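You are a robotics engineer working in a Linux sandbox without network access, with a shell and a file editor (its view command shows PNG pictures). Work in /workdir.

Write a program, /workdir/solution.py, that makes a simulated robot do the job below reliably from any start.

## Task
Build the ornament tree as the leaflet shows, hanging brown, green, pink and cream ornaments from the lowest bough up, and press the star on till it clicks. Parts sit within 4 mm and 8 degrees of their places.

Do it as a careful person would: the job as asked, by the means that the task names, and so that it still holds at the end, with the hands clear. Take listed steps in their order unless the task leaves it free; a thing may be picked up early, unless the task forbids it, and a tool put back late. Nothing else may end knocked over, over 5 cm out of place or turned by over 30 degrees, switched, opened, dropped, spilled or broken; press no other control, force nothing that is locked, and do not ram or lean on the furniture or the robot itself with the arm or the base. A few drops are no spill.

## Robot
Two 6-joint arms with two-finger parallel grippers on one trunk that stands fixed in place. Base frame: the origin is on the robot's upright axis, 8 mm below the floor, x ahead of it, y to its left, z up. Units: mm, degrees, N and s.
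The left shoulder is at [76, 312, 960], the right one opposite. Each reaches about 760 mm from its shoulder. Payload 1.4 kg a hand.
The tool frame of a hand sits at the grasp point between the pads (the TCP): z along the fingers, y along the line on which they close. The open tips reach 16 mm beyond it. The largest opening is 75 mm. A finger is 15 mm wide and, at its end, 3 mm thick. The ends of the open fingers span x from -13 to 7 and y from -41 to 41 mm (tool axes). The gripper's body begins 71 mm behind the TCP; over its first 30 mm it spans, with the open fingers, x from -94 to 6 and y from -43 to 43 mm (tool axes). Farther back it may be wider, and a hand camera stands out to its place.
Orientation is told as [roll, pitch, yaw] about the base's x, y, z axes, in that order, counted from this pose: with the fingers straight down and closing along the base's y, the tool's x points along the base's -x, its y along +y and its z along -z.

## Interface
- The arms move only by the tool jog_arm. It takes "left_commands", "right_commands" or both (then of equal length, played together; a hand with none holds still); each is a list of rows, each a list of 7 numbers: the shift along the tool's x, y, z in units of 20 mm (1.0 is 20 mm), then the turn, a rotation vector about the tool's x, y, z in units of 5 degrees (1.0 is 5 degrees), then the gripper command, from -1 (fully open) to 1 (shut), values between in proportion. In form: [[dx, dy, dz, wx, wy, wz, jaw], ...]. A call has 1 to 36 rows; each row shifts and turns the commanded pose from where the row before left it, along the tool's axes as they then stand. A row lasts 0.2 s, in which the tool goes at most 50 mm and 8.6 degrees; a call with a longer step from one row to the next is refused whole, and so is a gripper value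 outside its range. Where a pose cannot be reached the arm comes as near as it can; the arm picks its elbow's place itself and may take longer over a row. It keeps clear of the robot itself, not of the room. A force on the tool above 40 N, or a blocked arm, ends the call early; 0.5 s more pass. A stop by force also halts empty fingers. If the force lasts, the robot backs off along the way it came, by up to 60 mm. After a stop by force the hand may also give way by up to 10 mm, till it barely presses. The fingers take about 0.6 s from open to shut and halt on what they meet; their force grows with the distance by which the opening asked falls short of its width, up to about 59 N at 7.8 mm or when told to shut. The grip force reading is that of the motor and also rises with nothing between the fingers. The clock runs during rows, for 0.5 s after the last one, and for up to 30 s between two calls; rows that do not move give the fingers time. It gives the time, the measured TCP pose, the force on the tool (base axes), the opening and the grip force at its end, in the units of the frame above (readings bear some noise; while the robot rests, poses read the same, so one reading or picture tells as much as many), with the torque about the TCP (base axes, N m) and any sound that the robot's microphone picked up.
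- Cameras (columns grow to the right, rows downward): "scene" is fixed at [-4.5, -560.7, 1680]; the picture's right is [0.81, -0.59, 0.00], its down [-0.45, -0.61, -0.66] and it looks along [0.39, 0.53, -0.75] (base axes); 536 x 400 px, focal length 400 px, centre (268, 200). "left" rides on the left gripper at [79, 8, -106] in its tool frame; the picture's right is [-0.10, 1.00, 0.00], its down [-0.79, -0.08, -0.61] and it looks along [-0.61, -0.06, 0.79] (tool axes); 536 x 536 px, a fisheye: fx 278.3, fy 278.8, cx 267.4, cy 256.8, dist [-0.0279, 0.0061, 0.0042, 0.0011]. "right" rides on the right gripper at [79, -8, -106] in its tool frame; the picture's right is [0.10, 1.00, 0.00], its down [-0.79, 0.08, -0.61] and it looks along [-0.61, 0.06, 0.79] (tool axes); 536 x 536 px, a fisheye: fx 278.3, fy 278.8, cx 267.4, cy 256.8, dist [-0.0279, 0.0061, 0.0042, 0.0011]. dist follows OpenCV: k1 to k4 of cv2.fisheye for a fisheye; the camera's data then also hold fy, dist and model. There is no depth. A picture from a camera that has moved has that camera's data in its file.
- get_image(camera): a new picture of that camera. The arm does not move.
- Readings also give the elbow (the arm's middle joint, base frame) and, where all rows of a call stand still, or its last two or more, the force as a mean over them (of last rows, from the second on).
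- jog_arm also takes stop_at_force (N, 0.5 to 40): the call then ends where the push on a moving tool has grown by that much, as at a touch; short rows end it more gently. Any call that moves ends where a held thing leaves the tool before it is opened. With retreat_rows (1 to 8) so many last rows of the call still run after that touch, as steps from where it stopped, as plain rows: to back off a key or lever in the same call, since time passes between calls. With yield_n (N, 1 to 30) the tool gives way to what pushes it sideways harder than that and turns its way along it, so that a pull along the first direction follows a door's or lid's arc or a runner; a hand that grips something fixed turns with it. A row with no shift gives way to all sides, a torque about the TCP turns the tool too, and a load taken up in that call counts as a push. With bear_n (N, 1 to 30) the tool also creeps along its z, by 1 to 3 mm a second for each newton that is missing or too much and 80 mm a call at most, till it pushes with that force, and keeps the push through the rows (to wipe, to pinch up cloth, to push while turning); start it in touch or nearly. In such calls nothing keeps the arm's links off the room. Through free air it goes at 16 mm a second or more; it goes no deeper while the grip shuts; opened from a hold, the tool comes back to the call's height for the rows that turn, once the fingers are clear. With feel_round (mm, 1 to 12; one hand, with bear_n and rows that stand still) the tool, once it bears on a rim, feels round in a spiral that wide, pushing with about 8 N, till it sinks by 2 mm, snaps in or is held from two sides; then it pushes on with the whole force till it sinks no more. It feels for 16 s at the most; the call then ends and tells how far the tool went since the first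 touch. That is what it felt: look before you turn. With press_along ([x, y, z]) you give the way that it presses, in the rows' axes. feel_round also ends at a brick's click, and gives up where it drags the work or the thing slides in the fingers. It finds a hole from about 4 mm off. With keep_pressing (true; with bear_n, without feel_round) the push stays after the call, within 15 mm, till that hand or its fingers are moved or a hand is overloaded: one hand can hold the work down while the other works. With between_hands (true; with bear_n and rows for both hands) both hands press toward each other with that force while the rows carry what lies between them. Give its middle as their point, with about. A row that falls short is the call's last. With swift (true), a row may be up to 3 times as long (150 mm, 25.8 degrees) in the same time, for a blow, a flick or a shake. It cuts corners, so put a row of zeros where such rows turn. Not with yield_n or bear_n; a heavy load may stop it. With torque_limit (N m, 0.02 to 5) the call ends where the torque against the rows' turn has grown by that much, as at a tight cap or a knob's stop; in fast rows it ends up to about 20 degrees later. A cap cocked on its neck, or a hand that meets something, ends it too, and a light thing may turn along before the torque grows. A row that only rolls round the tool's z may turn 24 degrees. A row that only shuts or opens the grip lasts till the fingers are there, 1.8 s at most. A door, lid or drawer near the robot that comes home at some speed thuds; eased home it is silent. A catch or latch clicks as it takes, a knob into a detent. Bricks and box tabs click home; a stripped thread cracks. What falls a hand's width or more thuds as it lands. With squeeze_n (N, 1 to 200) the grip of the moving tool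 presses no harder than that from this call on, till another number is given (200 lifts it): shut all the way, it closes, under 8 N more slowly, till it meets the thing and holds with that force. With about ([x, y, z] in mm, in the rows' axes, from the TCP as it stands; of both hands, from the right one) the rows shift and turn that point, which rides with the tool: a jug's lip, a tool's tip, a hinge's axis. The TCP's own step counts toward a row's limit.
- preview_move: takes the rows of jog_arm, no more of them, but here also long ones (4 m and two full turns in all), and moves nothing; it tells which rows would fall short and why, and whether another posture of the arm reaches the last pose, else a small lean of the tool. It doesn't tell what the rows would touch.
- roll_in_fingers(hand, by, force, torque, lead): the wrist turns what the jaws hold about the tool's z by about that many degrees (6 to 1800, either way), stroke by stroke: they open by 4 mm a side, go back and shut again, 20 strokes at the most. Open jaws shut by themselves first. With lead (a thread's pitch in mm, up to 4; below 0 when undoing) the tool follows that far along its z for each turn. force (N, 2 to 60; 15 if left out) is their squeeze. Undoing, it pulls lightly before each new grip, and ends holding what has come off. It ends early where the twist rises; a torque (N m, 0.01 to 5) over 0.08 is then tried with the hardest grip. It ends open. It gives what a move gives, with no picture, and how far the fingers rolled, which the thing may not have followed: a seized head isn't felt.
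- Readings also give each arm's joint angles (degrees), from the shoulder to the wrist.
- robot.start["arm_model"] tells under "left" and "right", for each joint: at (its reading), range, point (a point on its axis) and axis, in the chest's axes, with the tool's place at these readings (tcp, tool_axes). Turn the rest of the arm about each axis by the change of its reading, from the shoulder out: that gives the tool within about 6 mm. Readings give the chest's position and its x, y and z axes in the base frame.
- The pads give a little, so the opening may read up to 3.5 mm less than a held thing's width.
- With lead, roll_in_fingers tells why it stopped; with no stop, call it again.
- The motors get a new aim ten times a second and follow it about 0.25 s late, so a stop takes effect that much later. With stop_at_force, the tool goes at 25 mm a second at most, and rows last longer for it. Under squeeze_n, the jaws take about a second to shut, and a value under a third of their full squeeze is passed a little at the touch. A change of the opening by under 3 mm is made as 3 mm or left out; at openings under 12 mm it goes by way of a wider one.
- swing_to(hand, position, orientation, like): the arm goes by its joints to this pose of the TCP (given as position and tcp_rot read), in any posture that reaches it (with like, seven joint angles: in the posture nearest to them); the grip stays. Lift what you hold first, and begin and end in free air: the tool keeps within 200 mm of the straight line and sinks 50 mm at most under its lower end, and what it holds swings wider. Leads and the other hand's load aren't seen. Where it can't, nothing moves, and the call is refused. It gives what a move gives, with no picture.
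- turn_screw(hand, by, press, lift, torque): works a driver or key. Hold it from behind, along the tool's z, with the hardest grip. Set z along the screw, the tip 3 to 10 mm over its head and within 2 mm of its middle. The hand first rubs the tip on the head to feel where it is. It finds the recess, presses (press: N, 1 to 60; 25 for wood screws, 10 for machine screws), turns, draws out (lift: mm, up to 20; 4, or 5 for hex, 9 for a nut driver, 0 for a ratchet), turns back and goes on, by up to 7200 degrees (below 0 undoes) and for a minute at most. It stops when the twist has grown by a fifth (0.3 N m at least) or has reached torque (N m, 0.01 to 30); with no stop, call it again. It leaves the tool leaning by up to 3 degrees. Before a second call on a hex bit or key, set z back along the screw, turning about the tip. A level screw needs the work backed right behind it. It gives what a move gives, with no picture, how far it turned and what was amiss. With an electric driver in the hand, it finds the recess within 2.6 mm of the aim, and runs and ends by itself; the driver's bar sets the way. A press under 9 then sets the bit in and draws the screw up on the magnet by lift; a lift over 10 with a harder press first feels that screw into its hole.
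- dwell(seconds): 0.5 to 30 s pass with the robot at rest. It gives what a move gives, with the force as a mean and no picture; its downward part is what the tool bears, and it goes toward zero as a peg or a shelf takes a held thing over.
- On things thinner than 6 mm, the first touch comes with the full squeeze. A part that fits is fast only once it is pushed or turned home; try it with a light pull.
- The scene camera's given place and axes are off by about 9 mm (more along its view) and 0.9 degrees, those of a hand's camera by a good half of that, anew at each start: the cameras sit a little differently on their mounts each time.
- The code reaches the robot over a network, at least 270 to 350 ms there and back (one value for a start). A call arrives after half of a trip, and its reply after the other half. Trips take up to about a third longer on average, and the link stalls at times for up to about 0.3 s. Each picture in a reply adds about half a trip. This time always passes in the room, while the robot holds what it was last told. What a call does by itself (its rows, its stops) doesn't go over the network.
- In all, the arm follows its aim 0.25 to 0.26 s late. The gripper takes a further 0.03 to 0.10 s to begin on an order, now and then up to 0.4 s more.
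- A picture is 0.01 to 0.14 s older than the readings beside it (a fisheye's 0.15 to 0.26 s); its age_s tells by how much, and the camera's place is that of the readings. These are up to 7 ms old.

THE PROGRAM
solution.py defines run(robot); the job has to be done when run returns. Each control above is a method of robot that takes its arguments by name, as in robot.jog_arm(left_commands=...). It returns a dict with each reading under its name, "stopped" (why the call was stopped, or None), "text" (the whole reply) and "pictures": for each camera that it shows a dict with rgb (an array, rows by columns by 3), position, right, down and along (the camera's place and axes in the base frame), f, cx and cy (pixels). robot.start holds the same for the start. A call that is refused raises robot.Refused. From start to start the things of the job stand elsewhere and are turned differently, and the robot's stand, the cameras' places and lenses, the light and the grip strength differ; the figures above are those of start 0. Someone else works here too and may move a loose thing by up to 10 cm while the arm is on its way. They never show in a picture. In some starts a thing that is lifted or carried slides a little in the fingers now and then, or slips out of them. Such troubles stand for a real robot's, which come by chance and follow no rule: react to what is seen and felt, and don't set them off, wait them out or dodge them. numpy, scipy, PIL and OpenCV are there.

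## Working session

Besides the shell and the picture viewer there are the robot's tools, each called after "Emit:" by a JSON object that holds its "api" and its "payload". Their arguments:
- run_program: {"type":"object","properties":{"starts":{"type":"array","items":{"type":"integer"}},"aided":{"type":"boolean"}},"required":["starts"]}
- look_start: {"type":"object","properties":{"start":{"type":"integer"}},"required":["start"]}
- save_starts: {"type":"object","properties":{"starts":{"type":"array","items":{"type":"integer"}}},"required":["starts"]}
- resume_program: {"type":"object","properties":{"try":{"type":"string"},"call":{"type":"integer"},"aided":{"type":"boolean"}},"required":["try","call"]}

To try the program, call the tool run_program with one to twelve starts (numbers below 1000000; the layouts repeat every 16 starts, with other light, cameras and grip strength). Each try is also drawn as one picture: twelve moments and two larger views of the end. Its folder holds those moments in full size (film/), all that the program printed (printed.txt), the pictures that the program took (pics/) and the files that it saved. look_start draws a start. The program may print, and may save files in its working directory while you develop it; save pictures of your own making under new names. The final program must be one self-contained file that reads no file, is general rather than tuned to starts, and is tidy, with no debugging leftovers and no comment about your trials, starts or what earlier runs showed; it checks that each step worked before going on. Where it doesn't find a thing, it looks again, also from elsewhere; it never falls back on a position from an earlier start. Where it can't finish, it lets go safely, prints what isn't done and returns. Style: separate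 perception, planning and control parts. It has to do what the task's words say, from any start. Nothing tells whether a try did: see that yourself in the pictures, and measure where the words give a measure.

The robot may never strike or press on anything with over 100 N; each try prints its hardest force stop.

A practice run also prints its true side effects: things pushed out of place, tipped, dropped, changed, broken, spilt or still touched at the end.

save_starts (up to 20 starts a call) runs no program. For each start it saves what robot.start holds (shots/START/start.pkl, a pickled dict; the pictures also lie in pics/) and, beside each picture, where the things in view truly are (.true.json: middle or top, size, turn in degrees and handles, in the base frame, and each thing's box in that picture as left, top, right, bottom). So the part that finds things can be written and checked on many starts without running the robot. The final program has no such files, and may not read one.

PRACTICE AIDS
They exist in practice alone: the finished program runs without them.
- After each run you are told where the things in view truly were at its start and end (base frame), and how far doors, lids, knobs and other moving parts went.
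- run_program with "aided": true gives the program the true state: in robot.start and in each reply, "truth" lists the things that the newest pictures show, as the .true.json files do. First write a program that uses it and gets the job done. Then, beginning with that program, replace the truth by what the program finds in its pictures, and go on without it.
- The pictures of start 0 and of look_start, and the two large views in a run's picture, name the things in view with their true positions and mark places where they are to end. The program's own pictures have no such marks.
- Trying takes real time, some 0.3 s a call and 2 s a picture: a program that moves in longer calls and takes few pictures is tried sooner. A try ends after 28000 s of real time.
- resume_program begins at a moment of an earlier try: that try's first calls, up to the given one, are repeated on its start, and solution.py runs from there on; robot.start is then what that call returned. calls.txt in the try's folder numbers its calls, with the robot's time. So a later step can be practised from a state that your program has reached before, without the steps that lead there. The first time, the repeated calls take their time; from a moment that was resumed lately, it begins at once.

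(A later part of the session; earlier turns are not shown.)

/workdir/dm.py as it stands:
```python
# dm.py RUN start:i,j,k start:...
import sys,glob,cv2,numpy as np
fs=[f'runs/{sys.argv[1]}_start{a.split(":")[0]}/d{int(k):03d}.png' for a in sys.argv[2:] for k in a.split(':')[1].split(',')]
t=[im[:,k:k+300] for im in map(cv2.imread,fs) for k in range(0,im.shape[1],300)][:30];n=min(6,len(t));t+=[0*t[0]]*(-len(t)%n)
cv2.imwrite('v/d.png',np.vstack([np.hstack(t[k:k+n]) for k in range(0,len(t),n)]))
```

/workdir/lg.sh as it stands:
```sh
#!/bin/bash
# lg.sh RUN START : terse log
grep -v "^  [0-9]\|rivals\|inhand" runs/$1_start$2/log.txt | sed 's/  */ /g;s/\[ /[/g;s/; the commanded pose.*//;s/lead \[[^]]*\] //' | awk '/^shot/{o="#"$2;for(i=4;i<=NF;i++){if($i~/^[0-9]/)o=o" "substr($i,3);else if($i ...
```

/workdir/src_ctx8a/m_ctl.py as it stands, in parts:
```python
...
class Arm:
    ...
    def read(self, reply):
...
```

Emit:
{"api": "run_program", "payload": {"starts": [16,17,18,19,20,21,22,23]}}

```text
start 16: the program ran to its end; ended at 2393 s after 912 calls; force stops 0; side effects: none; picture: runs/020_start16/film.png
truly, at the start (base frame, mm): ornament tree stand middle [405.0, 221.0, 876.0], turned -66.0 degrees; turned trunk middle [399.0, -121.0, 798.0], turned 27.0 degrees; longest fir bough middle [478.0, 545.0, 781.0], turned -82.0 degrees; little brown paper ball middle [272.0, 59.0, 765.0], turned 88.0 degrees; little brown paper ball middle [353.0, -33.0, 804.0], turned 11.0 degrees; trunk bead middle [485.0, -151.0, 783.0], turned -78.0 degrees; long fir bough middle [416.0, 535.0, 781.0], turned -82.0 degrees; little green paper ball middle [647.0, -240.0, 765.0], turned -161.0 degrees; little green paper ball middle [323.0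, -208.0, 759.0], turned 110.0 degrees; trunk bead middle [548.0, -137.0, 783.0], turned -78.0 degrees; short fir bough middle [354.0, 526.0, 781.0], turned -82.0 degrees; little pink paper drop middle [519.0, 35.0, 804.0], turned -78.0 degrees; little pink paper drop middle [535.0, -43.0, 804.0], turned -78.0 degrees; trunk bead middle [612.0, -124.0, 783.0], turned -78.0 degrees; shortest fir bough middle [283.0, 571.0, 781.0], turned -82.0 degrees; little cream paper drop middle [591.0, 51.0, 804.0], turned -78.0 degrees
truly, at the end (base frame, mm): ornament tree stand middle [401.0, 212.0, 876.0], turned -67.0 degrees; turned trunk middle [400.0, 212.0, 802.0], turned 23.0 degrees; longest fir bough middle [400.0, 212.0, 842.0], turned 24.0 degrees; little brown paper ball middle [301.0, 166.0, 805.0], turned -155.0 degrees; little brown paper ball middle [501.0, 257.0, 805.0], turned 24.0 degrees; trunk bead middle [400.0, 213.0, 864.0], turned -68.0 degrees; long fir bough middle [401.0, 213.0, 889.0], turned -67.0 degrees; little green paper ball middle [366.0, 298.0, 852.0], turned -68.0 degrees; little green paper ball middle [435.0, 127.0, 852.0], turned -68.0 degrees; trunk bead middle [400.0, 213.0, 911.0], turned -66.0 degrees; short fir bough middle [400.0, 213.0, 936.0], turned -157.0 degrees; little pink paper drop middle [334.0, 184.0, 899.0], turned 22.0 degrees; little pink paper drop middle [467.0, 240.0, 899.0], turned 23.0 degrees; trunk bead middle [401.0, 212.0, 958.0], turned -67.0 degrees; shortest fir bough middle [401.0, 213.0, 983.0], turned -67.0 degrees; little cream paper drop middle [379.0, 262.0, 946.0], turned -66.0 degrees

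start 17: the program ran to its end; ended at 2003 s after 770 calls; force stops 0; side effects: none; picture: runs/020_start17/film.png
truly, at the start (base frame, mm): ornament tree stand middle [566.0, -35.0, 877.0], turned 162.0 degrees; turned trunk middle [492.0, -494.0, 765.0], turned 160.0 degrees; longest fir bough middle [657.0, 286.0, 782.0], turned -106.0 degrees; little brown paper ball middle [389.0, -462.0, 766.0], turned 173.0 degrees; little brown paper ball middle [370.0, -263.0, 805.0], turned 91.0 degrees; trunk bead middle [394.0, -341.0, 784.0], turned -108.0 degrees; long fir bough middle [597.0, 304.0, 782.0], turned -106.0 degrees; little green paper ball middle [447.0, -174.0, 805.0], turned -108.0 degrees; little green paper ball middle [319.0, -438.0, 767.0], turned 17.0 degrees; trunk bead middle [456.0, -361.0, 784.0], turned -108.0 degrees; short fir bough middle [537.0, 322.0, 782.0], turned -106.0 degrees; little pink paper drop middle [517.0, -197.0, 805.0], turned -108.0 degrees; little pink paper drop middle [492.0, -273.0, 805.0], turned -108.0 degrees; trunk bead middle [517.0, -381.0, 784.0], turned -108.0 degrees; shortest fir bough middle [491.0, 392.0, 782.0], turned -106.0 degrees; little cream paper drop middle [587.0, -220.0, 805.0], turned -108.0 degrees
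truly, at the end (base frame, mm): ornament tree stand middle [556.0, -28.0, 877.0], turned 155.0 degrees; turned trunk middle [557.0, -27.0, 803.0], turned -117.0 degrees; longest fir bough middle [556.0, -28.0, 843.0], turned -27.0 degrees; little brown paper ball middle [655.0, -77.0, 806.0], turned -26.0 degrees; little brown paper ball middle [459.0, 23.0, 806.0], turned 152.0 degrees; trunk bead middle [557.0, -27.0, 912.0], turned -115.0 degrees; long fir bough middle [557.0, -28.0, 889.0], turned -115.0 degrees; little green paper ball middle [516.0, -110.0, 852.0], turned -117.0 degrees; little green paper ball middle [597.0, 55.0, 852.0], turned -116.0 degrees; trunk bead middle [557.0, -28.0, 865.0], turned -116.0 degrees; short fir bough middle [556.0, -28.0, 936.0], turned -25.0 degrees; little pink paper drop middle [492.0, 4.0, 899.0], turned 156.0 degrees; little pink paper drop middle [622.0, -57.0, 899.0], turned -25.0 degrees; trunk bead middle [556.0, -28.0, 959.0], turned -116.0 degrees; shortest fir bough middle [557.0, -28.0, 983.0], turned 65.0 degrees; little cream paper drop middle [533.0, -76.0, 947.0], turned -126.0 degrees

start 18: the program ran to its end; ended at 661 s after 243 calls; force stops 0; side effects: none; picture: runs/020_start18/film.png
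truly, at the start (base frame, mm): ornament tree stand middle [466.0, 286.0, 876.0], turned 3.0 degrees; turned trunk middle [317.0, -88.0, 798.0], turned -60.0 degrees; longest fir bough middle [475.0, 590.0, 781.0], turned -86.0 degrees; little brown paper ball middle [321.0, 57.0, 804.0], turned -84.0 degrees; little brown paper ball middle [329.0, -22.0, 804.0], turned -84.0 degrees; trunk bead middle [414.0, -109.0, 783.0], turned -84.0 degrees; long fir bough middle [412.0, 586.0, 781.0], turned -86.0 degrees; little green paper ball middle [368.0, -231.0, 766.0], turned -135.0 degrees; little green paper ball middle [399.0, -58.0, 804.0], turned -168.0 degrees; trunk bead middle [479.0, -103.0, 783.0], turned -84.0 degrees; short fir bough middle [349.0, 581.0, 781.0], turned -86.0 degrees; little pink paper drop middle [468.0, 72.0, 804.0], turned -84.0 degrees; little pink paper drop middle [476.0, -7.0, 804.0], turned -84.0 degrees; trunk bead middle [544.0, -96.0, 783.0], turned -84.0 degrees; shortest fir bough middle [282.0, 632.0, 781.0], turned -86.0 degrees; little cream paper drop middle [542.0, 80.0, 804.0], turned -84.0 degrees
truly, at the end (base frame, mm): ornament tree stand middle [466.0, 286.0, 876.0], turned 3.0 degrees; turned trunk middle [467.0, 286.0, 802.0], turned 3.0 degrees; longest fir bough middle [743.0, -33.0, 761.0], turned 81.0 degrees; little brown paper ball middle [321.0, 57.0, 804.0], turned -84.0 degrees; little brown paper ball middle [329.0, -22.0, 804.0], turned -84.0 degrees; trunk bead middle [414.0, -109.0, 783.0], turned -84.0 degrees; long fir bough middle [412.0, 586.0, 781.0], turned -86.0 degrees; little green paper ball middle [368.0, -231.0, 766.0], turned -135.0 degrees; little green paper ball middle [399.0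, -58.0, 804.0], turned -168.0 degrees; trunk bead middle [479.0, -103.0, 783.0], turned -84.0 degrees; short fir bough middle [349.0, 581.0, 781.0], turned -86.0 degrees; little pink paper drop middle [468.0, 72.0, 804.0], turned -84.0 degrees; little pink paper drop middle [476.0, -7.0, 804.0], turned -84.0 degrees; trunk bead middle [544.0, -96.0, 783.0], turned -84.0 degrees; shortest fir bough middle [282.0, 632.0, 781.0], turned -86.0 degrees; little cream paper drop middle [542.0, 80.0, 804.0], turned -84.0 degrees

start 19: the program ran to its end; ended at 1916 s after 737 calls; force stops 0; side effects: none; picture: runs/020_start19/film.png
truly, at the start (base frame, mm): ornament tree stand middle [447.0, 13.0, 864.0], turned -107.0 degrees; turned trunk middle [231.0, -440.0, 752.0], turned 158.0 degrees; longest fir bough middle [643.0, 262.0, 769.0], turned -99.0 degrees; little brown paper ball middle [321.0, -139.0, 792.0], turned -83.0 degrees; little brown paper ball middle [300.0, -256.0, 792.0], turned -110.0 degrees; trunk bead middle [340.0, -371.0, 771.0], turned -110.0 degrees; long fir bough middle [581.0, 272.0, 769.0], turned -99.0 degrees; little green paper ball middle [396.0, -205.0, 792.0], turned -110.0 degrees; little green paper ball middle [370.0, -281.0, 792.0], turned -110.0 degrees; trunk bead middle [401.0, -393.0, 771.0], turned -110.0 degrees; short fir bough middle [519.0, 282.0, 769.0], turned -99.0 degrees; little pink paper drop middle [466.0, -230.0, 792.0], turned -110.0 degrees; little pink paper drop middle [439.0, -305.0, 792.0], turned -110.0 degrees; trunk bead middle [462.0, -414.0, 771.0], turned -110.0 degrees; shortest fir bough middle [465.0, 347.0, 769.0], turned -99.0 degrees; little cream paper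 drop middle [536.0, -255.0, 792.0], turned -110.0 degrees
truly, at the end (base frame, mm): ornament tree stand middle [443.0, 13.0, 864.0], turned -110.0 degrees; turned trunk middle [443.0, 13.0, 790.0], turned -17.0 degrees; longest fir bough middle [443.0, 13.0, 830.0], turned -110.0 degrees; little brown paper ball middle [407.0, -91.0, 793.0], turned -109.0 degrees; little brown paper ball middle [482.0, 116.0, 793.0], turned -110.0 degrees; trunk bead middle [444.0, 13.0, 852.0], turned -110.0 degrees; long fir bough middle [443.0, 13.0, 877.0], turned 160.0 degrees; little green paper ball middle [357.0, 45.0, 840.0], turned -21.0 degrees; little green paper ball middle [530.0, -17.0, 840.0], turned 159.0 degrees; trunk bead middle [443.0, 13.0, 899.0], turned -109.0 degrees; short fir bough middle [443.0, 13.0, 924.0], turned 68.0 degrees; little pink paper drop middle [418.0, -54.0, 887.0], turned -111.0 degrees; little pink paper drop middle [469.0, 80.0, 887.0], turned 75.0 degrees; trunk bead middle [443.0, 13.0, 946.0], turned -109.0 degrees; shortest fir bough middle [443.0, 13.0, 971.0], turned -19.0 degrees; little cream paper drop middle [393.0, 32.0, 934.0], turned -17.0 degrees

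start 20: the program ran to its end; ended at 1911 s after 729 calls; force stops 0; side effects: none; picture: runs/020_start20/film.png
truly, at the start (base frame, mm): ornament tree stand middle [373.0, 350.0, 868.0], turned 177.0 degrees; turned trunk middle [348.0, -126.0, 790.0], turned -90.0 degrees; longest fir bough middle [395.0, 662.0, 773.0], turned -73.0 degrees; little brown paper ball middle [356.0, 152.0, 758.0], turned 37.0 degrees; little brown paper ball middle [351.0, -69.0, 796.0], turned 90.0 degrees; trunk bead middle [413.0, -126.0, 775.0], turned -90.0 degrees; long fir bough middle [335.0, 643.0, 773.0], turned -73.0 degrees; little green paper ball middle [357.0, -247.0, 758.0], turned -8.0 degrees; little green paper ball middle [410.0, -31.0, 796.0], turned -90.0 degrees; trunk bead middle [478.0, -126.0, 775.0], turned -90.0 degrees; short fir bough middle [275.0, 625.0, 773.0], turned -73.0 degrees; little pink paper drop middle [484.0, 49.0, 796.0], turned -90.0 degrees; little pink paper drop middle [484.0, -31.0, 796.0], turned -90.0 degrees; trunk bead middle [543.0, -126.0, 775.0], turned -90.0 degrees; shortest fir bough middle [198.0, 658.0, 773.0], turned -73.0 degrees; little cream paper drop middle [558.0, 49.0, 796.0], turned -90.0 degrees
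truly, at the end (base frame, mm): ornament tree stand middle [367.0, 349.0, 868.0], turned 174.0 degrees; turned trunk middle [367.0, 349.0, 794.0], turned -7.0 degrees; longest fir bough middle [367.0, 349.0, 834.0], turned 82.0 degrees; little brown paper ball middle [352.0, 240.0, 797.0], turned -97.0 degrees; little brown paper ball middle [381.0, 458.0, 797.0], turned -97.0 degrees; trunk bead middle [367.0, 349.0, 856.0], turned -6.0 degrees; long fir bough middle [367.0, 349.0, 881.0], turned 173.0 degrees; little green paper ball middle [458.0, 337.0, 844.0], turned 169.0 degrees; little green paper ball middle [276.0, 361.0, 844.0], turned -7.0 degrees; trunk bead middle [366.0, 349.0, 903.0], turned -6.0 degrees; short fir bough middle [367.0, 349.0, 928.0], turned -96.0 degrees; little pink paper drop middle [373.0, 420.0, 891.0], turned -95.0 degrees; little pink paper drop middle [358.0, 277.0, 891.0], turned -101.0 degrees; trunk bead middle [367.0, 349.0, 950.0], turned -5.0 degrees; shortest fir bough middle [367.0, 349.0, 975.0], turned 174.0 degrees; little cream paper drop middle [313.0, 353.0, 938.0], turned -3.0 degrees

start 21: the program ran to its end; ended at 2402 s after 935 calls; force stops 0; side effects: none; picture: runs/020_start21/film.png
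truly, at the start (base frame, mm): ornament tree stand middle [397.0, 195.0, 878.0], turned -174.0 degrees; turned trunk middle [209.0, -298.0, 766.0], turned 168.0 degrees; longest fir bough middle [522.0, 454.0, 782.0], turned -98.0 degrees; little brown paper ball middle [293.0, 8.0, 805.0], turned 116.0 degrees; little brown paper ball middle [258.0, -174.0, 805.0], turned -167.0 degrees; trunk bead middle [317.0, -217.0, 785.0], turned -101.0 degrees; long fir bough middle [460.0, 463.0, 782.0], turned -98.0 degrees; little green paper ball middle [349.0, -45.0, 805.0], turned -101.0 degrees; little green paper ball middle [334.0, -123.0, 805.0], turned -101.0 degrees; trunk bead middle [381.0, -229.0, 785.0], turned -101.0 degrees; short fir bough middle [398.0, 472.0, 782.0], turned -98.0 degrees; little pink paper drop middle [422.0, -59.0, 806.0], turned -101.0 degrees; little pink paper drop middle [406.0, -137.0, 806.0], turned -101.0 degrees; trunk bead middle [445.0, -242.0, 785.0], turned -101.0 degrees; shortest fir bough middle [344.0, 536.0, 782.0], turned -98.0 degrees; little cream paper drop middle [495.0, -73.0, 806.0], turned -101.0 degrees
truly, at the end (base frame, mm): ornament tree stand middle [404.0, 118.0, 878.0], turned -178.0 degrees; turned trunk middle [404.0, 118.0, 804.0], turned 0.0 degrees; longest fir bough middle [404.0, 117.0, 843.0], turned 92.0 degrees; little brown paper ball middle [401.0, 227.0, 806.0], turned 91.0 degrees; little brown paper ball middle [408.0, 8.0, 806.0], turned -87.0 degrees; trunk bead middle [404.0, 118.0, 866.0], turned 2.0 degrees; long fir bough middle [404.0, 118.0, 890.0], turned -178.0 degrees; little green paper ball middle [312.0, 113.0, 853.0], turned -176.0 degrees; little green paper ball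 middle [496.0, 122.0, 853.0], turned 4.0 degrees; trunk bead middle [404.0, 118.0, 912.0], turned -88.0 degrees; short fir bough middle [404.0, 118.0, 937.0], turned -88.0 degrees; little pink paper drop middle [405.0, 46.0, 900.0], turned -94.0 degrees; little pink paper drop middle [403.0, 190.0, 900.0], turned -86.0 degrees; trunk bead middle [404.0, 118.0, 959.0], turned -88.0 degrees; shortest fir bough middle [404.0, 118.0, 984.0], turned -178.0 degrees; little cream paper drop middle [350.0, 117.0, 947.0], turned -174.0 degrees

start 22: the program ran to its end; ended at 2182 s after 828 calls; force stops 0; side effects: none; picture: runs/020_start22/film.png
truly, at the start (base frame, mm): ornament tree stand middle [327.0, 204.0, 874.0], turned 113.0 degrees; turned trunk middle [331.0, -173.0, 796.0], turned -92.0 degrees; longest fir bough middle [399.0, 476.0, 778.0], turned -93.0 degrees; little brown paper ball middle [252.0, 49.0, 763.0], turned 19.0 degrees; little brown paper ball middle [257.0, -230.0, 801.0], turned -36.0 degrees; trunk bead middle [338.0, -225.0, 781.0], turned -77.0 degrees; long fir bough middle [336.0, 479.0, 778.0], turned -93.0 degrees; little green paper ball middle [298.0, -55.0, 801.0], turned -77.0 degrees; little green paper ball middle [481.0, -311.0, 763.0], turned -140.0 degrees; trunk bead middle [401.0, -211.0, 781.0], turned -77.0 degrees; short fir bough middle [273.0, 483.0, 778.0], turned -93.0 degrees; little pink paper drop middle [370.0, -39.0, 802.0], turned -77.0 degrees; little pink paper drop middle [387.0, -117.0, 802.0], turned -77.0 degrees; trunk bead middle [465.0, -197.0, 781.0], turned -77.0 degrees; shortest fir bough middle [214.0, 542.0, 778.0], turned -93.0 degrees; little cream paper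 drop middle [442.0, -22.0, 802.0], turned -77.0 degrees
truly, at the end (base frame, mm): ornament tree stand middle [322.0, 196.0, 874.0], turned 100.0 degrees; turned trunk middle [322.0, 196.0, 800.0], turned 10.0 degrees; longest fir bough middle [322.0, 196.0, 839.0], turned -79.0 degrees; little brown paper ball middle [344.0, 88.0, 802.0], turned 101.0 degrees; little brown paper ball middle [301.0, 304.0, 802.0], turned -74.0 degrees; trunk bead middle [323.0, 196.0, 955.0], turned -79.0 degrees; long fir bough middle [322.0, 196.0, 886.0], turned -169.0 degrees; little green paper ball middle [232.0, 180.0, 849.0], turned 7.0 degrees; little green paper ball middle [413.0, 213.0, 849.0], turned 10.0 degrees; trunk bead middle [322.0, 196.0, 862.0], turned -80.0 degrees; short fir bough middle [322.0, 196.0, 933.0], turned -80.0 degrees; little pink paper drop middle [310.0, 267.0, 896.0], turned -80.0 degrees; little pink paper drop middle [337.0, 126.0, 896.0], turned -79.0 degrees; trunk bead middle [322.0, 196.0, 908.0], turned -80.0 degrees; shortest fir bough middle [322.0, 196.0, 980.0], turned -169.0 degrees; little cream paper drop middle [269.0, 187.0, 943.0], turned 8.0 degrees

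start 23: the program ran to its end; ended at 2452 s after 956 calls; force stops 0; side effects: none; picture: runs/020_start23/film.png
truly, at the start (base frame, mm): ornament tree stand middle [522.0, 140.0, 860.0], turned 168.0 degrees; turned trunk middle [335.0, -225.0, 782.0], turned 108.0 degrees; longest fir bough middle [551.0, 508.0, 764.0], turned -85.0 degrees; little brown paper ball middle [352.0, 76.0, 749.0], turned -3.0 degrees; little brown paper ball middle [340.0, -161.0, 787.0], turned 99.0 degrees; trunk bead middle [431.0, -215.0, 767.0], turned -94.0 degrees; long fir bough middle [489.0, 503.0, 764.0], turned -85.0 degrees; little green paper ball middle [441.0, -41.0, 787.0], turned -94.0 degrees; little green paper ball middle [435.0, -120.0, 787.0], turned -94.0 degrees; trunk bead middle [496.0, -220.0, 767.0], turned -94.0 degrees; short fir bough middle [426.0, 497.0, 764.0], turned -85.0 degrees; little pink paper drop middle [515.0, -46.0, 787.0], turned -94.0 degrees; little pink paper drop middle [509.0, -126.0, 787.0], turned -94.0 degrees; trunk bead middle [560.0, -225.0, 767.0], turned -94.0 degrees; shortest fir bough middle [358.0, 547.0, 764.0], turned -85.0 degrees; little cream paper drop middle [589.0, -51.0, 787.0], turned -94.0 degrees
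truly, at the end (base frame, mm): ornament tree stand middle [519.0, 138.0, 860.0], turned 169.0 degrees; turned trunk middle [519.0, 139.0, 786.0], turned 79.0 degrees; longest fir bough middle [519.0, 138.0, 825.0], turned 79.0 degrees; little brown paper ball middle [541.0, 246.0, 788.0], turned 78.0 degrees; little brown paper ball middle [497.0, 31.0, 788.0], turned 78.0 degrees; trunk bead middle [519.0, 138.0, 894.0], turned -102.0 degrees; long fir bough middle [519.0, 138.0, 872.0], turned 169.0 degrees; little green paper ball middle [429.0, 155.0, 835.0], turned -9.0 degrees; little green paper ball middle [609.0, 122.0, 835.0], turned 169.0 degrees; trunk bead middle [519.0, 139.0, 847.0], turned -101.0 degrees; short fir bough middle [519.0, 138.0, 919.0], turned 79.0 degrees; little pink paper drop middle [504.0, 68.0, 882.0], turned -102.0 degrees; little pink paper drop middle [532.0, 209.0, 882.0], turned -100.0 degrees; trunk bead middle [519.0, 138.0, 941.0], turned -101.0 degrees; shortest fir bough middle [519.0, 138.0, 966.0], turned 169.0 degrees; little cream paper drop middle [466.0, 150.0, 929.0], turned -10.0 degrees
```

```bash
cd /workdir; cp -r src src_ctx8a; for s in 16 17 18 19 20 21 22 23; do echo "--- $s"; grep -E "^(Trying|Giving|Not done|The tree|The hands|NOWAY|!!)" runs/020_start$s/log.txt | sed -E 's/lead \[[^]]*\]//' | cut -c1-170; done
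```

```text
--- 16
Trying again: the trunk did not go onto the post.
NOWAY 1 [[66.4, -35.6, 137.8, 29.4, 151.3, 29.7], [5.5, -69.0, 151.8, 27.8, 75.0, -24.3]] [18. 18.]
Trying again: found no free way for the arm.
Trying again: the short bough did not go onto the post.
NOWAY 1 [[61.6, -10.4, 118.2, 55.9, 159.8, 62.8], [39.6, -68.5, 151.9, 33.6, 98.0, -38.5]] [45. 19.]
Trying again: found no free way for the arm.
Trying again: the shortest bough did not go onto the post.
!!2336 r n3  [ 396.9  216.7 1035.5]  F [-0.  0.  4.] w 9.2 heard: snap
The tree is complete.
--- 17
Trying again: the bead did not go onto the post.
!!1931 r n3  [ 551.5  -33.2 1040.4]  F [ 2. -0.  4.] w 9.2 heard: snap
NOWAY -1 [[50.2, -11.0, 114.2, 45.0, 135.9, 84.2], [65.4, -63.2, 139.9, 46.0, 120.4, -68.1]] [45. 22.]
Trying again: found no free way for the arm.
The tree is complete.
--- 18
Trying again: the longest bough did not go onto the post.
Trying again: the longest bough did not go onto the post.
Trying again: the place of the longest bough is not to be seen.
Trying again: the longest bough did not go onto the post.
Giving up: found no way to take the longest bough to its place.
Not done: longest bough, brown ball, brown ball, bead, long bough, green ball, green ball, bead, short bough, pink drop, pink drop, bead, shortest bough, cream drop, crea
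--- 19
!!706 r n21 {'squeeze_n': 5, 'stop_at_force': 12} [436.3  10.4 867.1]  F [-1. -1. -1.] w 30.2 stopped in row 21 (right hand): the force on the tool changed by as much as 
!!1860 r n3  [ 439.2    6.7 1027.2]  F [-1.  0.  5.] w 9.1 heard: snap
The tree is complete.
--- 20
!!382 r n23 {'squeeze_n': 5, 'stop_at_force': 12} [368.  294.3 949.3]  F [ 3.  3. -1.] w 18.9 stopped in row 9 (right hand): the force on the tool changed by as much as w
!!392 r n28  [ 215.3 -432.9 1101.6]  F [1. 0. 1.] w 23.1 heard: thud
Trying again: the long bough did not go onto the post.
!!1845 r n3  [ 365.7  345.7 1019.8]  F [-0.  0.  8.] w 9.0 heard: snap
The tree is complete.
--- 21
NOWAY 1 [[-29.4, 35.4, 78.9, 79.7, 35.3, -32.3], [6.0, -66.7, 147.8, 32.6, 100.8, 39.7]] [42. 20.]
Trying again: found no free way for the arm.
!!419 l n34 {'squeeze_n': 5, 'stop_at_force': 12} [413.3 122.3 878.3]  F [-2. -0. -1.] w 30.4 stopped in row 28 (left hand): the force on the tool changed by as much as w
Trying again: the place of the trunk is not to be seen.
NOWAY -1 [[27.8, 7.7, 131.0, 35.4, 90.0, 17.3], [40.2, 56.5, 58.4, 64.3, 85.2, -52.4]] [42.  6.]
Trying again: found no free way for the arm.
NOWAY 1 [[68.7, -11.9, 127.5, 32.1, 149.6, -1.8], [42.4, -62.2, 152.9, 12.2, 96.3, -57.0]] [45. 18.]
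Trying again: found no free way for the arm.
NOWAY -1 [[20.8, 14.9, 90.4, 45.2, 82.5, 8.5], [38.8, 57.1, 57.1, 65.8, 80.4, -60.6]] [45.  8.]
Trying again: found no free way for the arm.
!!2024 l n1  [418.2 -82.6 905.6]  F [-0. -1. -1.] w 54.8 heard: thud stopped in row 1 (right hand): the held thing left the tool; the commanded pose is now the measured o
Trying again: the cream drop slipped out of the right hand.
!!2339 r n3  [ 414.3  111.  1035.1]  F [-1. -1. 10.] w 9.0 heard: snap
The tree is complete.
--- 22
Trying again: the trunk did not go onto the post.
Trying again: the star did not go onto the post.
!!2126 r n3  [ 326.4  192.2 1031.9]  F [ 1. -0.  5.] w 9.0 heard: snap
The tree is complete.
--- 23
Trying again: the bead did not go onto the post.
Trying again: the shortest bough did not go onto the post.
Trying again: the shortest bough did not go onto the post.
!!2040 l n1  [467.9 -78.9 917.6]  F [0. 0. 0.] w 54.8 heard: thud stopped in row 1 (right hand): the held thing left the tool; the commanded pose is now the measured one
Trying again: the cream drop slipped out of the right hand.
!!2390 r n3  [ 517.4  132.1 1014.3]  F [-2. -1.  5.] w 9.0 heard: snap
The tree is complete.
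```

View /workdir/runs/020_start17/film.png

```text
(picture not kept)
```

```bash
cd /workdir && cat > ent.py <<'EOF'
import sys,re,glob
for d in sorted(glob.glob(f'runs/{sys.argv[1]}_start*')):
    L=open(d+'/log.txt').read().splitlines();name=''
    for i,l in enumerate(L):
        if l.startswith('====='): name=re.sub(r' \d.*','',l[6:])
        if l.startswith('ROUTE'): hand=l.split()[1][0];hov=[]
        if l.startswith('HOVER'): hov.append(l[6:])
        if l.startswith('shot'): shot=l.split()[1]
        if l.startswith('   inhand'): inh=l[10:].split('disc')[0]
        if l.startswith('ENTRY'):
            bad=any('did not go' in x for x in L[i:i+4])
            if bad or len(sys.argv)>2: print(d[-2:],'BAD' if bad else 'ok',name,hand,'#'+shot,len(hov),re.sub(r'\s+',' ','H'+hov[-1]+' E'+l[6:]+' I'+inh).replace('[ ','['))
EOF
python3 ent.py 020; python3 ent.py 020 all | grep -c ok;  python3 ent.py 020 all | grep ok | head -14
```

```text
16 BAD trunk r #7 3 H[0.5 0.2 1.5 0.6 -0. -0.3] E[8.3 3.9 16.1 -1.5 0.8 -0.9] I[-0.3 0.1 0.2 0.2 6.4 0.4] 
16 BAD short bough r #78 2 H[-0.8 0.2 -2.8 -0.1 0.1 -0. ] E[-0.2 0.1 -2.2 2.4 -0.3 -0. ] I[-0.2 0. 0.1 0. 0.1 0.2] 
16 BAD shortest bough r #115 3 H[0.3 -0.3 2. 0. -0.2 0. ] E[-1.1 -0. -2.4 1.4 -1. 0. ] I[0. 0.2 0.3 -0.1 -0.2 -0.2] 
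17 BAD bead r #58 2 H[-0.4 0.2 0.8 -0.3 -0.1 0.3] E[-0.1 1.1 -0.5 0.4 -1.3 -3.6] I[-0. -0. -0.1 2.8 -0.2 2.1] 
18 BAD longest bough r #17 3 H[0.9 -0.3 -1.2 0.2 0.3 -0.6] E[0.1 -1.5 -1.2 2.5 -0.6 -0.3] I[-0.3 0.1 0.4 0.2 -0. 0.1] 
18 BAD longest bough r #22 2 H[-0.1 0.4 0.2 -0.4 -0.1 0.3] E[-0.9 -0.9 -2.1 1.9 -0.8 -0.3] I[0.1 0. 0.1 -0.4 -0.2 0.1] 
18 BAD longest bough r #30 2 H[-0.5 -0.1 0.2 -0. -0.6 0.8] E[-0.5 -0.9 -1.8 2.3 -1.3 -0.8] I[-0.3 0.1 0.2 -0.7 -0.1 -0. ] 
20 BAD long bough r #39 2 H[-0.4 0.1 0.4 -0.2 -0.1 -0.3] E[-1.2 -0.2 -1.9 0.4 -1.1 -0.4] I[-0.3 -0.1 -0.6 -0.7 0.2 -0.1] 
22 BAD trunk r #6 3 H[-1.7 0.4 -1. 0.1 0.2 0.2] E[1.3 5.1 -0.7 -6.9 1.2 -0.2] I[-0.4 -0.1 0.7 -0.1 8.7 0.6] 
22 BAD star r #123 2 H[0.2 -0.2 2.2 0.2 -0.3 -0.9] E[-1. 0.2 -2.7 0.8 -0.4 0.2] I[-0.1 0. -0.3 0. -0.1 -0.1] 
23 BAD bead r #91 4 H[-1.3 0.8 1.4 0.1 -0.6 -1.4] E[3.3 3. -1.6 -5.8 5.6 -0.6] I[0.1 -0.1 -0.4 -0.8 9.5 -1.1] 
23 BAD shortest bough r #104 2 H[-0.6 -0.3 2.1 -0.4 -0. -0.2] E[-0.2 0.8 -2. 1.2 -1.6 -0.5] I[0.1 -0.1 -0.4 0.2 -0.2 0.1] 
23 BAD shortest bough r #110 3 H[0.1 -1.2 0.3 -0.2 0.1 -0.2] E[-1. 1. -2.3 0.3 -1.7 0.1] I[-0. -0. -0.1 -0.5 0.1 -0.1] 
64
16 ok trunk r #15 3 H[0.2 -0.2 0.7 0.1 -0.2 0.4] E[0.4 -0.4 -16.2 0. 0.5 1.6] I[0. -0.1 -0.2 -2. -0.5 -0.3] 
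16 ok longest bough r #25 3 H[0.5 0.8 -1.5 -0.4 -0.1 0.2] E[-0.2 0.3 -8. 0.4 -0.4 0.4] I[-0. 0. 0.1 -0.1 -0.1 0.1] 
16 ok bead l #43 2 H[0.7 -0.6 0.3 -0.3 0.1 0.2] E[0.1 -0.1 -12.2 0.5 0.7 0.8] I[0.1 0. -0.3 -0.5 0.1 0.5] 
16 ok long bough r #51 2 H[0.3 0.4 0.1 -0.2 0.2 0.2] E[-0.4 0.3 -13.3 -0.1 -0.3 0.6] I[0.2 0.1 0.1 -0.5 -0.3 -0.6] 
16 ok bead l #70 3 H[0.2 1.1 -0.2 0.3 0.2 -0.7] E[0.6 -0.2 -11.3 -0.5 0.3 -1.4] I[0.1 0. -0.1 0.5 0.2 0.4] 
16 ok short bough r #84 2 H[1.2 -0.3 0.4 -0.1 0. 0. ] E[0.5 0.2 -10.7 -1. -0.7 0.3] I[0.2 0.2 -0.1 -0.3 0. -0.5] 
16 ok bead r #106 3 H[0.1 -0.3 -2. -0.3 0.2 -0.9] E[-0.2 0. -11.6 -0.7 -0. -1.3] I[0.1 -0.1 -0. 0.7 0.9 0.1] 
16 ok shortest bough r #120 2 H[1.1 0.1 -3. 0.2 0. -0.5] E[-0.2 1. -11.4 -0.2 0.7 0.6] I[-0.3 0.1 1. -0. 0.1 -0.1] 
16 ok star r #138 2 H[1.9 0.6 -0. -0.1 0.2 -0. ] E[-0.4 1.2 -13.9 -1.3 -0.5 0.7] I[0.4 0.4 -0.4 -0.5 -0.8 -0.7] 
17 ok trunk r #6 2 H[-0.1 -0.8 -1.7 0. 0.5 -0.4] E[-0.3 0.5 -18. -0. 0.3 0. ] I[0. -0.2 0. -0.4 -0.2 0.2] 
17 ok longest bough r #15 2 H[-0.3 0.2 1.9 0.6 0. 0.1] E[-0.6 -1. -11.8 -0.5 0.9 0.5] I[-0.1 0.1 0.1 -0.1 -0. -0.5] 
17 ok bead r #31 2 H[1. 0.5 0.6 1.1 0.3 -0. ] E[-0.5 0.2 -13.4 0.3 0.5 -0.7] I[-0. 0. -0.1 -0.1 -0.2 0.8] 
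17 ok long bough r #39 2 H[-0.2 -0.1 -0.5 -0.3 -0.1 0.3] E[-0.7 0.5 -12. -0.9 0.4 1.7] I[0. -0.1 -0. 0.2 0.1 -0.1] 
17 ok bead r #63 2 H[0.4 -0.4 1.7 -0.1 0.2 -0.3] E[-0.2 -0.5 -13.3 0.4 -0.3 0.1] I[0.1 -0.1 -0.4 0.1 -1.3 -0.2] 
```

```bash
cd /workdir && python3 dm.py 020 16:4,6,7 22:3,5,6 23:87,90,91; grep -A22 "^ROUTE" runs/020_start16/log.txt | head -30 | grep -v rivals | cut -c1-150
```

```text
ROUTE right 0.0
   trip 3 0 top 1052.0 load
  341 r n22  [ 410.5  214.2 1053.5] lead [ 0.2  1.   1.8  0.2 -0.3  0.2] F [-3. -3. -1.] w 32.3 
  344 l n10  [ 450.2  287.1 1098.4] lead [-0.6 -0.7  0.4 -0.2 -0.1 -0.1] F [1. 0. 1.] w 75.0 
shot 4 aim_at 0.82 walnut0.82 hole0.80 | 0.60 wood0.47 walnut0.80 | 0.79 grey0.81
   inhand [ 0.3  0.2 -0.2  0.7 -0.1  0.5] discord [2.3 1.4 1.4]
HOVER [-4.6  1.5  1.7 -0.3  0.1  0.8]
  347 r n2  [ 407.   215.2 1053.7] lead [-0.9  1.4  3.4  0.1 -0.4  0.5] F [1. 2. 1.] w 32.3 
shot 5 aim_at 0.80 walnut0.82 hole0.70 | 0.61 wood0.48 walnut0.81 | 0.76 grey0.78
   inhand [-0.   0.  -0.  -0.1 -0.  -0.1] discord [-1.2  0.2  0.6]
HOVER [-2.4  0.7  2.  -0.1 -0.1  0.2]
  350 r n2  [ 404.5  216.  1055.3] lead [-0.8  1.3  3.8  0.3 -0.2  0.3] F [2. 1. 1.] w 32.3 
shot 6 aim_at 0.79 walnut0.77 hole0.82 | 0.62 wood0.49 walnut0.82 | 0.76 grey0.78
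   inhand [ 0.2 -0.1 -0.2  0.   0.5 -0. ] discord [0.2 0.1 0.2]
HOVER [ 0.5  0.2  1.5  0.6 -0.  -0.3]
  352 r n2  [ 405.2  215.8 1047.8] lead [-1.   1.7  4.7  0.5 -0.2  0.1] F [3. 3. 0.] w 32.3 
  354 r n5  [ 406.4  219.7 1043.1] lead [-2.7 -1.9 -6.4 -1.4  0.9  0. ] F [1. 2. 6.] w 32.3 
  360 r n22  [ 409.8  224.2 1040.6] lead [ -8.1  -8.7 -22.2  -4.2   3.1   0.6] F [0. 1. 8.] w 32.5 
shot 7 aim_at 0.82 walnut0.84 hole0.70 | 0.91 wood0.92 walnut0.88 | 0.77 grey0.79
   inhand [-0.3  0.1  0.2  0.2  6.4  0.4] discord [ 0.7 -0.6 -3. ]
ENTRY [ 8.3  3.9 16.1 -1.5  0.8 -0.9]
--
ROUTE right 1.0
  404 l n17  [ 228.6  428.2 1101.1] lead [-1.4  0.1 -1.1  0.   0.1  0.3] F [ 0.  1. -1.] w 75.0 
   trip 3 0 top 1061.0 load
  408 r n16  [ 399.7  218.9 1054.7] lead [-0.6  1.9  1.2  0.1 -0.1  0.3] F [-2. -3. -2.] w 32.3 
  412 l n18  [ 446.2  248.3 1138.2] lead [-0.9  0.1 -0.5 -0.3  0.   0.1] F [-2. -0. -2.] w 75.0 
```

View /workdir/v/d.png

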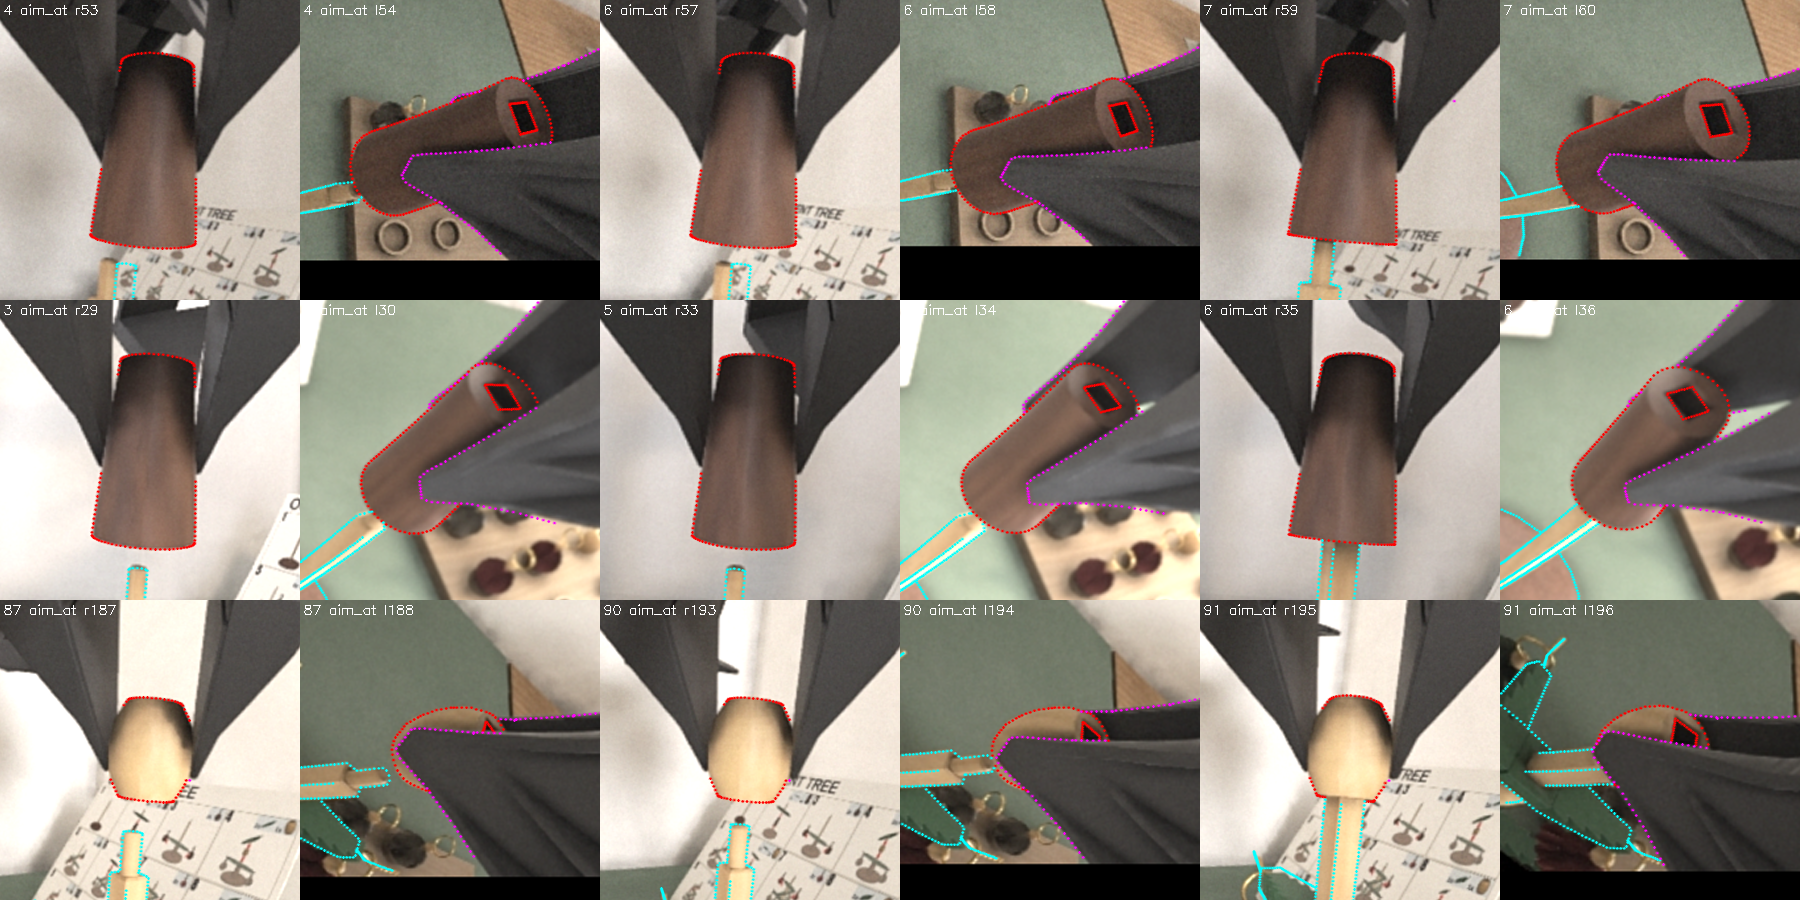

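```bash
cd /workdir && ./lg.sh 020 21 700 | sed -n 1,9p; grep -B8 -A8 '^!!419' runs/020_start21/log.txt | grep -v rivals | cut -c1-140;  ./lg.sh 020 21 800 | grep -B1 "slipped"; ./lg.sh 020 23 800 | grep -B1 "slipped" | head -1
```

```text
 trip 3 0 top 1165.0   trip 3 0 top 1082.0   trip 3 0 top 1083.0   trip 3 0 top 1110.0  LINKS 332 SURVEY 70 [404.85 195.66 987.48] {} NOWAY 1 [[-29.4, 35.4, 78.9, 79.7, 35.3, -32.3], [6.0, -66.7, 147.8, 32.6, 100.8, 39.7]] [42. 20.] 
Trying again: found no free way for the arm. #0 12; #1 83; 
===== trunk 290.8 85 11:50:01 #2 76; PICK -1 -3.9 0 [-4. 5. -6.] [-0.82 -0.58 0. ] [0.57 -0.81 -0.12]  trip 3 0 top 933.0  #3 83;  trip 3 0 top 1068.0 load #4 92h84 69; PASS -2.7 [1. 3. 19.] [0.92 -0.4 0. ] [-0.33 -0.76 -0.57] #5 80h67 57;  trip 3 0 top 1054.0  #6 91 71; ROUTE left 0.0  trip 3 0 top 1068.0 load #7 81h36 91 78; HOVER [0.9 2.2 -0.6 0. -0.1 0.3] #8 84h67 91 78; HOVER [0.4 0.6 -1.5 0. 0.1 2.8] #9 84h50 92 80; HOVER [-0.9 -2.2 -0.3 -0.3 -0.1 2. ] #10 82h28 91 82; HOVER [1.2 0.3 0.8 0.1 -0.1 0. ] #11 89h62 90 68; ENTRY [-0.8 0.4 -11.6 0.3 -0.2 -1.5] 
!!419 l n34 {'squeeze_n': 5, 'stop_at_force': 12} [413.3 122.3 878.3] F [-2. -0. -1.] w 30.4 stopped in row 28 (left hand): the force on the tool changed by as much as was asked SEAT [3.1 0.3 55.8 -0.1 -1.4 0.7] 
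Trying again: the place of the trunk is not to be seen. #12 75; 
===== trunk 449.5 100 11:52:59 #13 75 71; CONFIRM [1. -1.1 -2. 1.5 1.2 0.8] #14 86; 
===== longest bough 476.9 124 11:53:45  trip 3 0 top 1261.0  #15 76w84h80; PICK 1 -9.3 3 [-47. 0. 6.] [0. 1. 0.] [0.77 0. -0.63] #16 46w90; PASS -6.3 [17. -2. 0.] [0. 0. 1.] [-0.08 1. -0. ]  trip 3 0 top 1075.0 load #17 73w74h87 60;  trip 3 0 top 1017.0  #18 78w56 77; ROUTE right 2.8  trip 3 0 top 1022.0 load #19 86w32h70 79 53; HOVER [1.3 4.1 3. 0.7 0. 1.7] #20 87w48h70 82 67; HOVER [2.9 -1.8 1.2 -0. 0.1 0.5] #21 87w20h67 84 63; HOVER [0.7 -0.5 -1.5 -0.2 0.2 -0. ] #22 83w11h67 83 62; ENTRY [0.3 -0. -9.2 0.2 0.1 0.9] SEAT [0.4 -0.7 -0.9 -0.2 0.2 0.3]  trip 3 0 top 1098.0   trip 3 0 top 963.0  #23 83w94 71; CONFIRM [-1. 1.1 -0.4 2.1 0.1 -0.5] 
===== brown ball 634.3 142 11:56:40  trip 3 0 top 961.0   trip 3 0 top 904.0  #24 55w47; PICK 1 -1.2 0 [-4. -1. 5.] [-0.3 0.95 -0.06] [0.62 0.15 -0.77]  trip 3 0 top 896.0  #25 59w54; ROUTE left 0.0  trip 4 0 top 1038.0 load  trip 3 0 top 1100.0  #26 48w55 66 68w76 69;  limb 0.73 [-0.3 0. -0.7 -0.6 0. -0.3] HOVER [2.6 -0.4 -3.6 0.7 0. -7.1] #27 43w51 67 45w84 72;  limb 0.8 [0.6 0.2 -0.9 0.1 0.2 0.3] HOVER [-1.9 0.1 2.1 1.1 1.1 -0.1]  trip 3 0 top 1154.0   trip 3 0 top 917.0   trip 3 0 top 950.0   limb 0.63 [-0.1 0.2 0.8 -2.4 -0.3 -0.3] #28 73w64 62 63w64; CONFIRM [5.6 2.4 1.5 1.7 -1. -5.1] 
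===== brown ball 713.5 149 11:57:57 #29 67w68; PICK -1 -1.6 0 [1. 0. 4.] [-0.04 -1. 0.03] [-0.12 -0.03 -0.99]  trip 4 0 top 873.0  #30 75w83; ROUTE right 0.0 NOWAY -1 [[27.8, 7.7, 131.0, 35.4, 90.0, 17.3], [40.2, 56.5, 58.4, 64.3, 85.2, -52.4]] [42. 6.] 
   inhand [ 0.  0.  0.  0. -0. -0.] discord [ 0.4  0.6 -0. ]
HOVER [ 1.2  0.3  0.8  0.1 -0.1  0. ]
  403 l n2  [ 412.6  122.3 1058.2] lead [-0.5 -0.7  1.6  0.1 -0.4  0.1] F [ 1. -1.  2.] w 30.4 
  405 l n5  [ 411.9  121.5 1041. ] lead [-0.7  0.3  1.7  0.  -0.6  0.1] F [ 0. -1.  0.] w 30.4 
  410 l n22  [ 410.2  122.  1026.4] lead [-1.1  0.9 -0.9  0.1  0.1  0.1] F [ 1. -0.  0.] w 30.4 
shot 11 aim_at 0.89 walnut0.91 hole0.62 | 0.90 wood0.90 walnut0.88 | 0.68 grey0.70
   inhand [ 0.2 -0.1 -0.3  1.  -0.6  0.7] discord [-0.1 -0.7 -0.2]
ENTRY [ -0.8   0.4 -11.6   0.3  -0.2  -1.5]
!!419 l n34 {'squeeze_n': 5, 'stop_at_force': 12} [413.3 122.3 878.3] lead [0. 0. 0. 0. 0. 0.] F [-2. -0. -1.] w 30.4 stopped in row 28 (lef
SEAT [ 3.1  0.3 55.8 -0.1 -1.4  0.7]
  420 l n1  [411.2 122.8 877.8] lead [ 2.1 -0.5  0.4 -0.1 -0.7 -0.1] F [-4.  2.  0.] w 42.4 
  422 l n6  [372.7 127.9 903.7] lead [ 1.9  2.6  1.  -0.  -0.9  0.7] F [ 2.  0. -1.] w 42.4 
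  427 r n18  [ 216.7 -432.5 1101.6] lead [-0.5  2.7  0.5 -0.1  0.7  0. ] F [1. 0. 1.] w 46.0 
  429 l n9  [383.7 199.4 839.3] lead [ 1.7 -0.2 -0.8  0.2 -0.4 -0.2] F [-0.  0.  1.] w 42.4 
  433 l n12  [443.2 180.3 885.7] lead [ 0.6 -1.4 -0.1  0.  -0.2 -0.3] F [ 2.  1. -1.] w 42.4 
Trying again: the place of the trunk is not to be seen.
  436 l n8  [ 357.8  220.3 1040.4] lead [ 0.8 -0.8  0.2 -0.3 -0.2 -0.2] F [-1. -1. -1.] w 42.4 
!!2024 l n1 [418.2 -82.6 905.6] F [-0. -1. -1.] w 54.8 heard: thud stopped in row 1 (right hand): the held thing left the tool ROUTE right 0.0  trip 3 0 top 1103.0  
Trying again: the cream drop slipped out of the right hand. 
!!2040 l n1 [467.9 -78.9 917.6] F [0. 0. 0.] w 54.8 heard: thud stopped in row 1 (right hand): the held thing left the tool ROUTE right 0.0  trip 3 0 top 1101.0  
```

```bash
cd /workdir && cat lg.sh; for s in 21 23; do grep -B52 'left the tool' runs/020_start$s/log.txt | grep -E "^(PICK|PASS|shot|ROUTE|HOVER|   inhand)|squeeze" | cut -c1-130 | tail -9; echo; done
```

```text
#!/bin/bash
# lg.sh RUN START : terse log
grep -v "^  [0-9]\|rivals\|inhand" runs/$1_start$2/log.txt | sed 's/  */ /g;s/\[ /[/g;s/; the commanded pose.*//;s/lead \[[^]]*\] //' | awk '/^shot/{o="#"$2;for(i=4;i<=NF;i++){if($i~/^[0-9]/)o=o" "substr($i,3);else if($i~/^(hole|wire)/)o=o substr($i,1,1) substr($i,7)};printf "%s; ",o;next}/^(=====|!!|Try|Giv)/{printf "\n%s ",$0;next}{printf "%s ",$0}' | cut -c1-${3:-900}
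shot 113 hand_over 0.79 cream0.75 wood0.73 wire0.83 | 0.47 grey0.48
   inhand [-0.  -0.1  0.1 -0.1 -0.3 -0.2] discord [-0.1  0.4 -0.7]
  1987 l n1 {'squeeze_n': 4} [ 541.9  -35.3 1100.7] lead [-1.3 -0.5  1.5  0.  -0.3 -0.2] F [-1.  0.  1.] w 42.4 
PASS -2.7 [-1.  2.  0.] [ 0.95  0.31 -0.  ] [ 0.31 -0.94 -0.15]
shot 114 hand_over 0.73 cream0.70 wood0.72 wire0.73 | 0.70 grey0.72
   inhand [ 8.2 -0.4  1.1 -3.4  5.2 11.4] discord [-0.1 -2.1  0.3]
shot 115 hand_over 0.73 cream0.80 wood0.71 wire0.67 | 0.70 grey0.72
   inhand [ 0.1  0.6 -0.6  3.   0.   2.4] discord [-2.   0.6 -0.2]
  2021 r n1 {'squeeze_n': 4} [424.9 -86.8 903.8] lead [-1.5  2.4  1.9 -0.3  0.1  0. ] F [-1.  1.  0.] w 42.2 

shot 126 hand_over 0.80 cream0.75 wood0.71 wire0.85 | 0.66 grey0.67
   inhand [ 0.6  0.2 -0.6 -0.3  0.5  0.3] discord [-2.2  1.6  1.8]
  2010 l n1 {'squeeze_n': 4} [538.9 -84.8 997.1] lead [-0.6 -2.  -2.   0.   0.1  0. ] F [ 1.  0. -0.] w 41.2 
PASS -2.9 [-1.  6.  1.] [ 1.    0.09 -0.01] [ 0.09 -0.98 -0.16]
shot 127 hand_over 0.66 cream0.67 wood0.71 wire0.63 | 0.64 grey0.65
   inhand [-1.5  0.3 -0.7 -0.2  0.  -1.9] discord [ 0.3 -5.6  0.9]
shot 128 hand_over 0.70 cream0.77 wood0.76 wire0.63 | 0.67 grey0.69
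   inhand [ 0.3 -0.2 -0.1 -0.4 -0.3  0.6] discord [-0.9  1.9 -0.7]
  2038 r n1 {'squeeze_n': 4} [464.5 -80.6 917.5] lead [ 0.8  2.   1.   0.5 -0.1 -0.2] F [ 1.  0. -0.] w 42.4 
```

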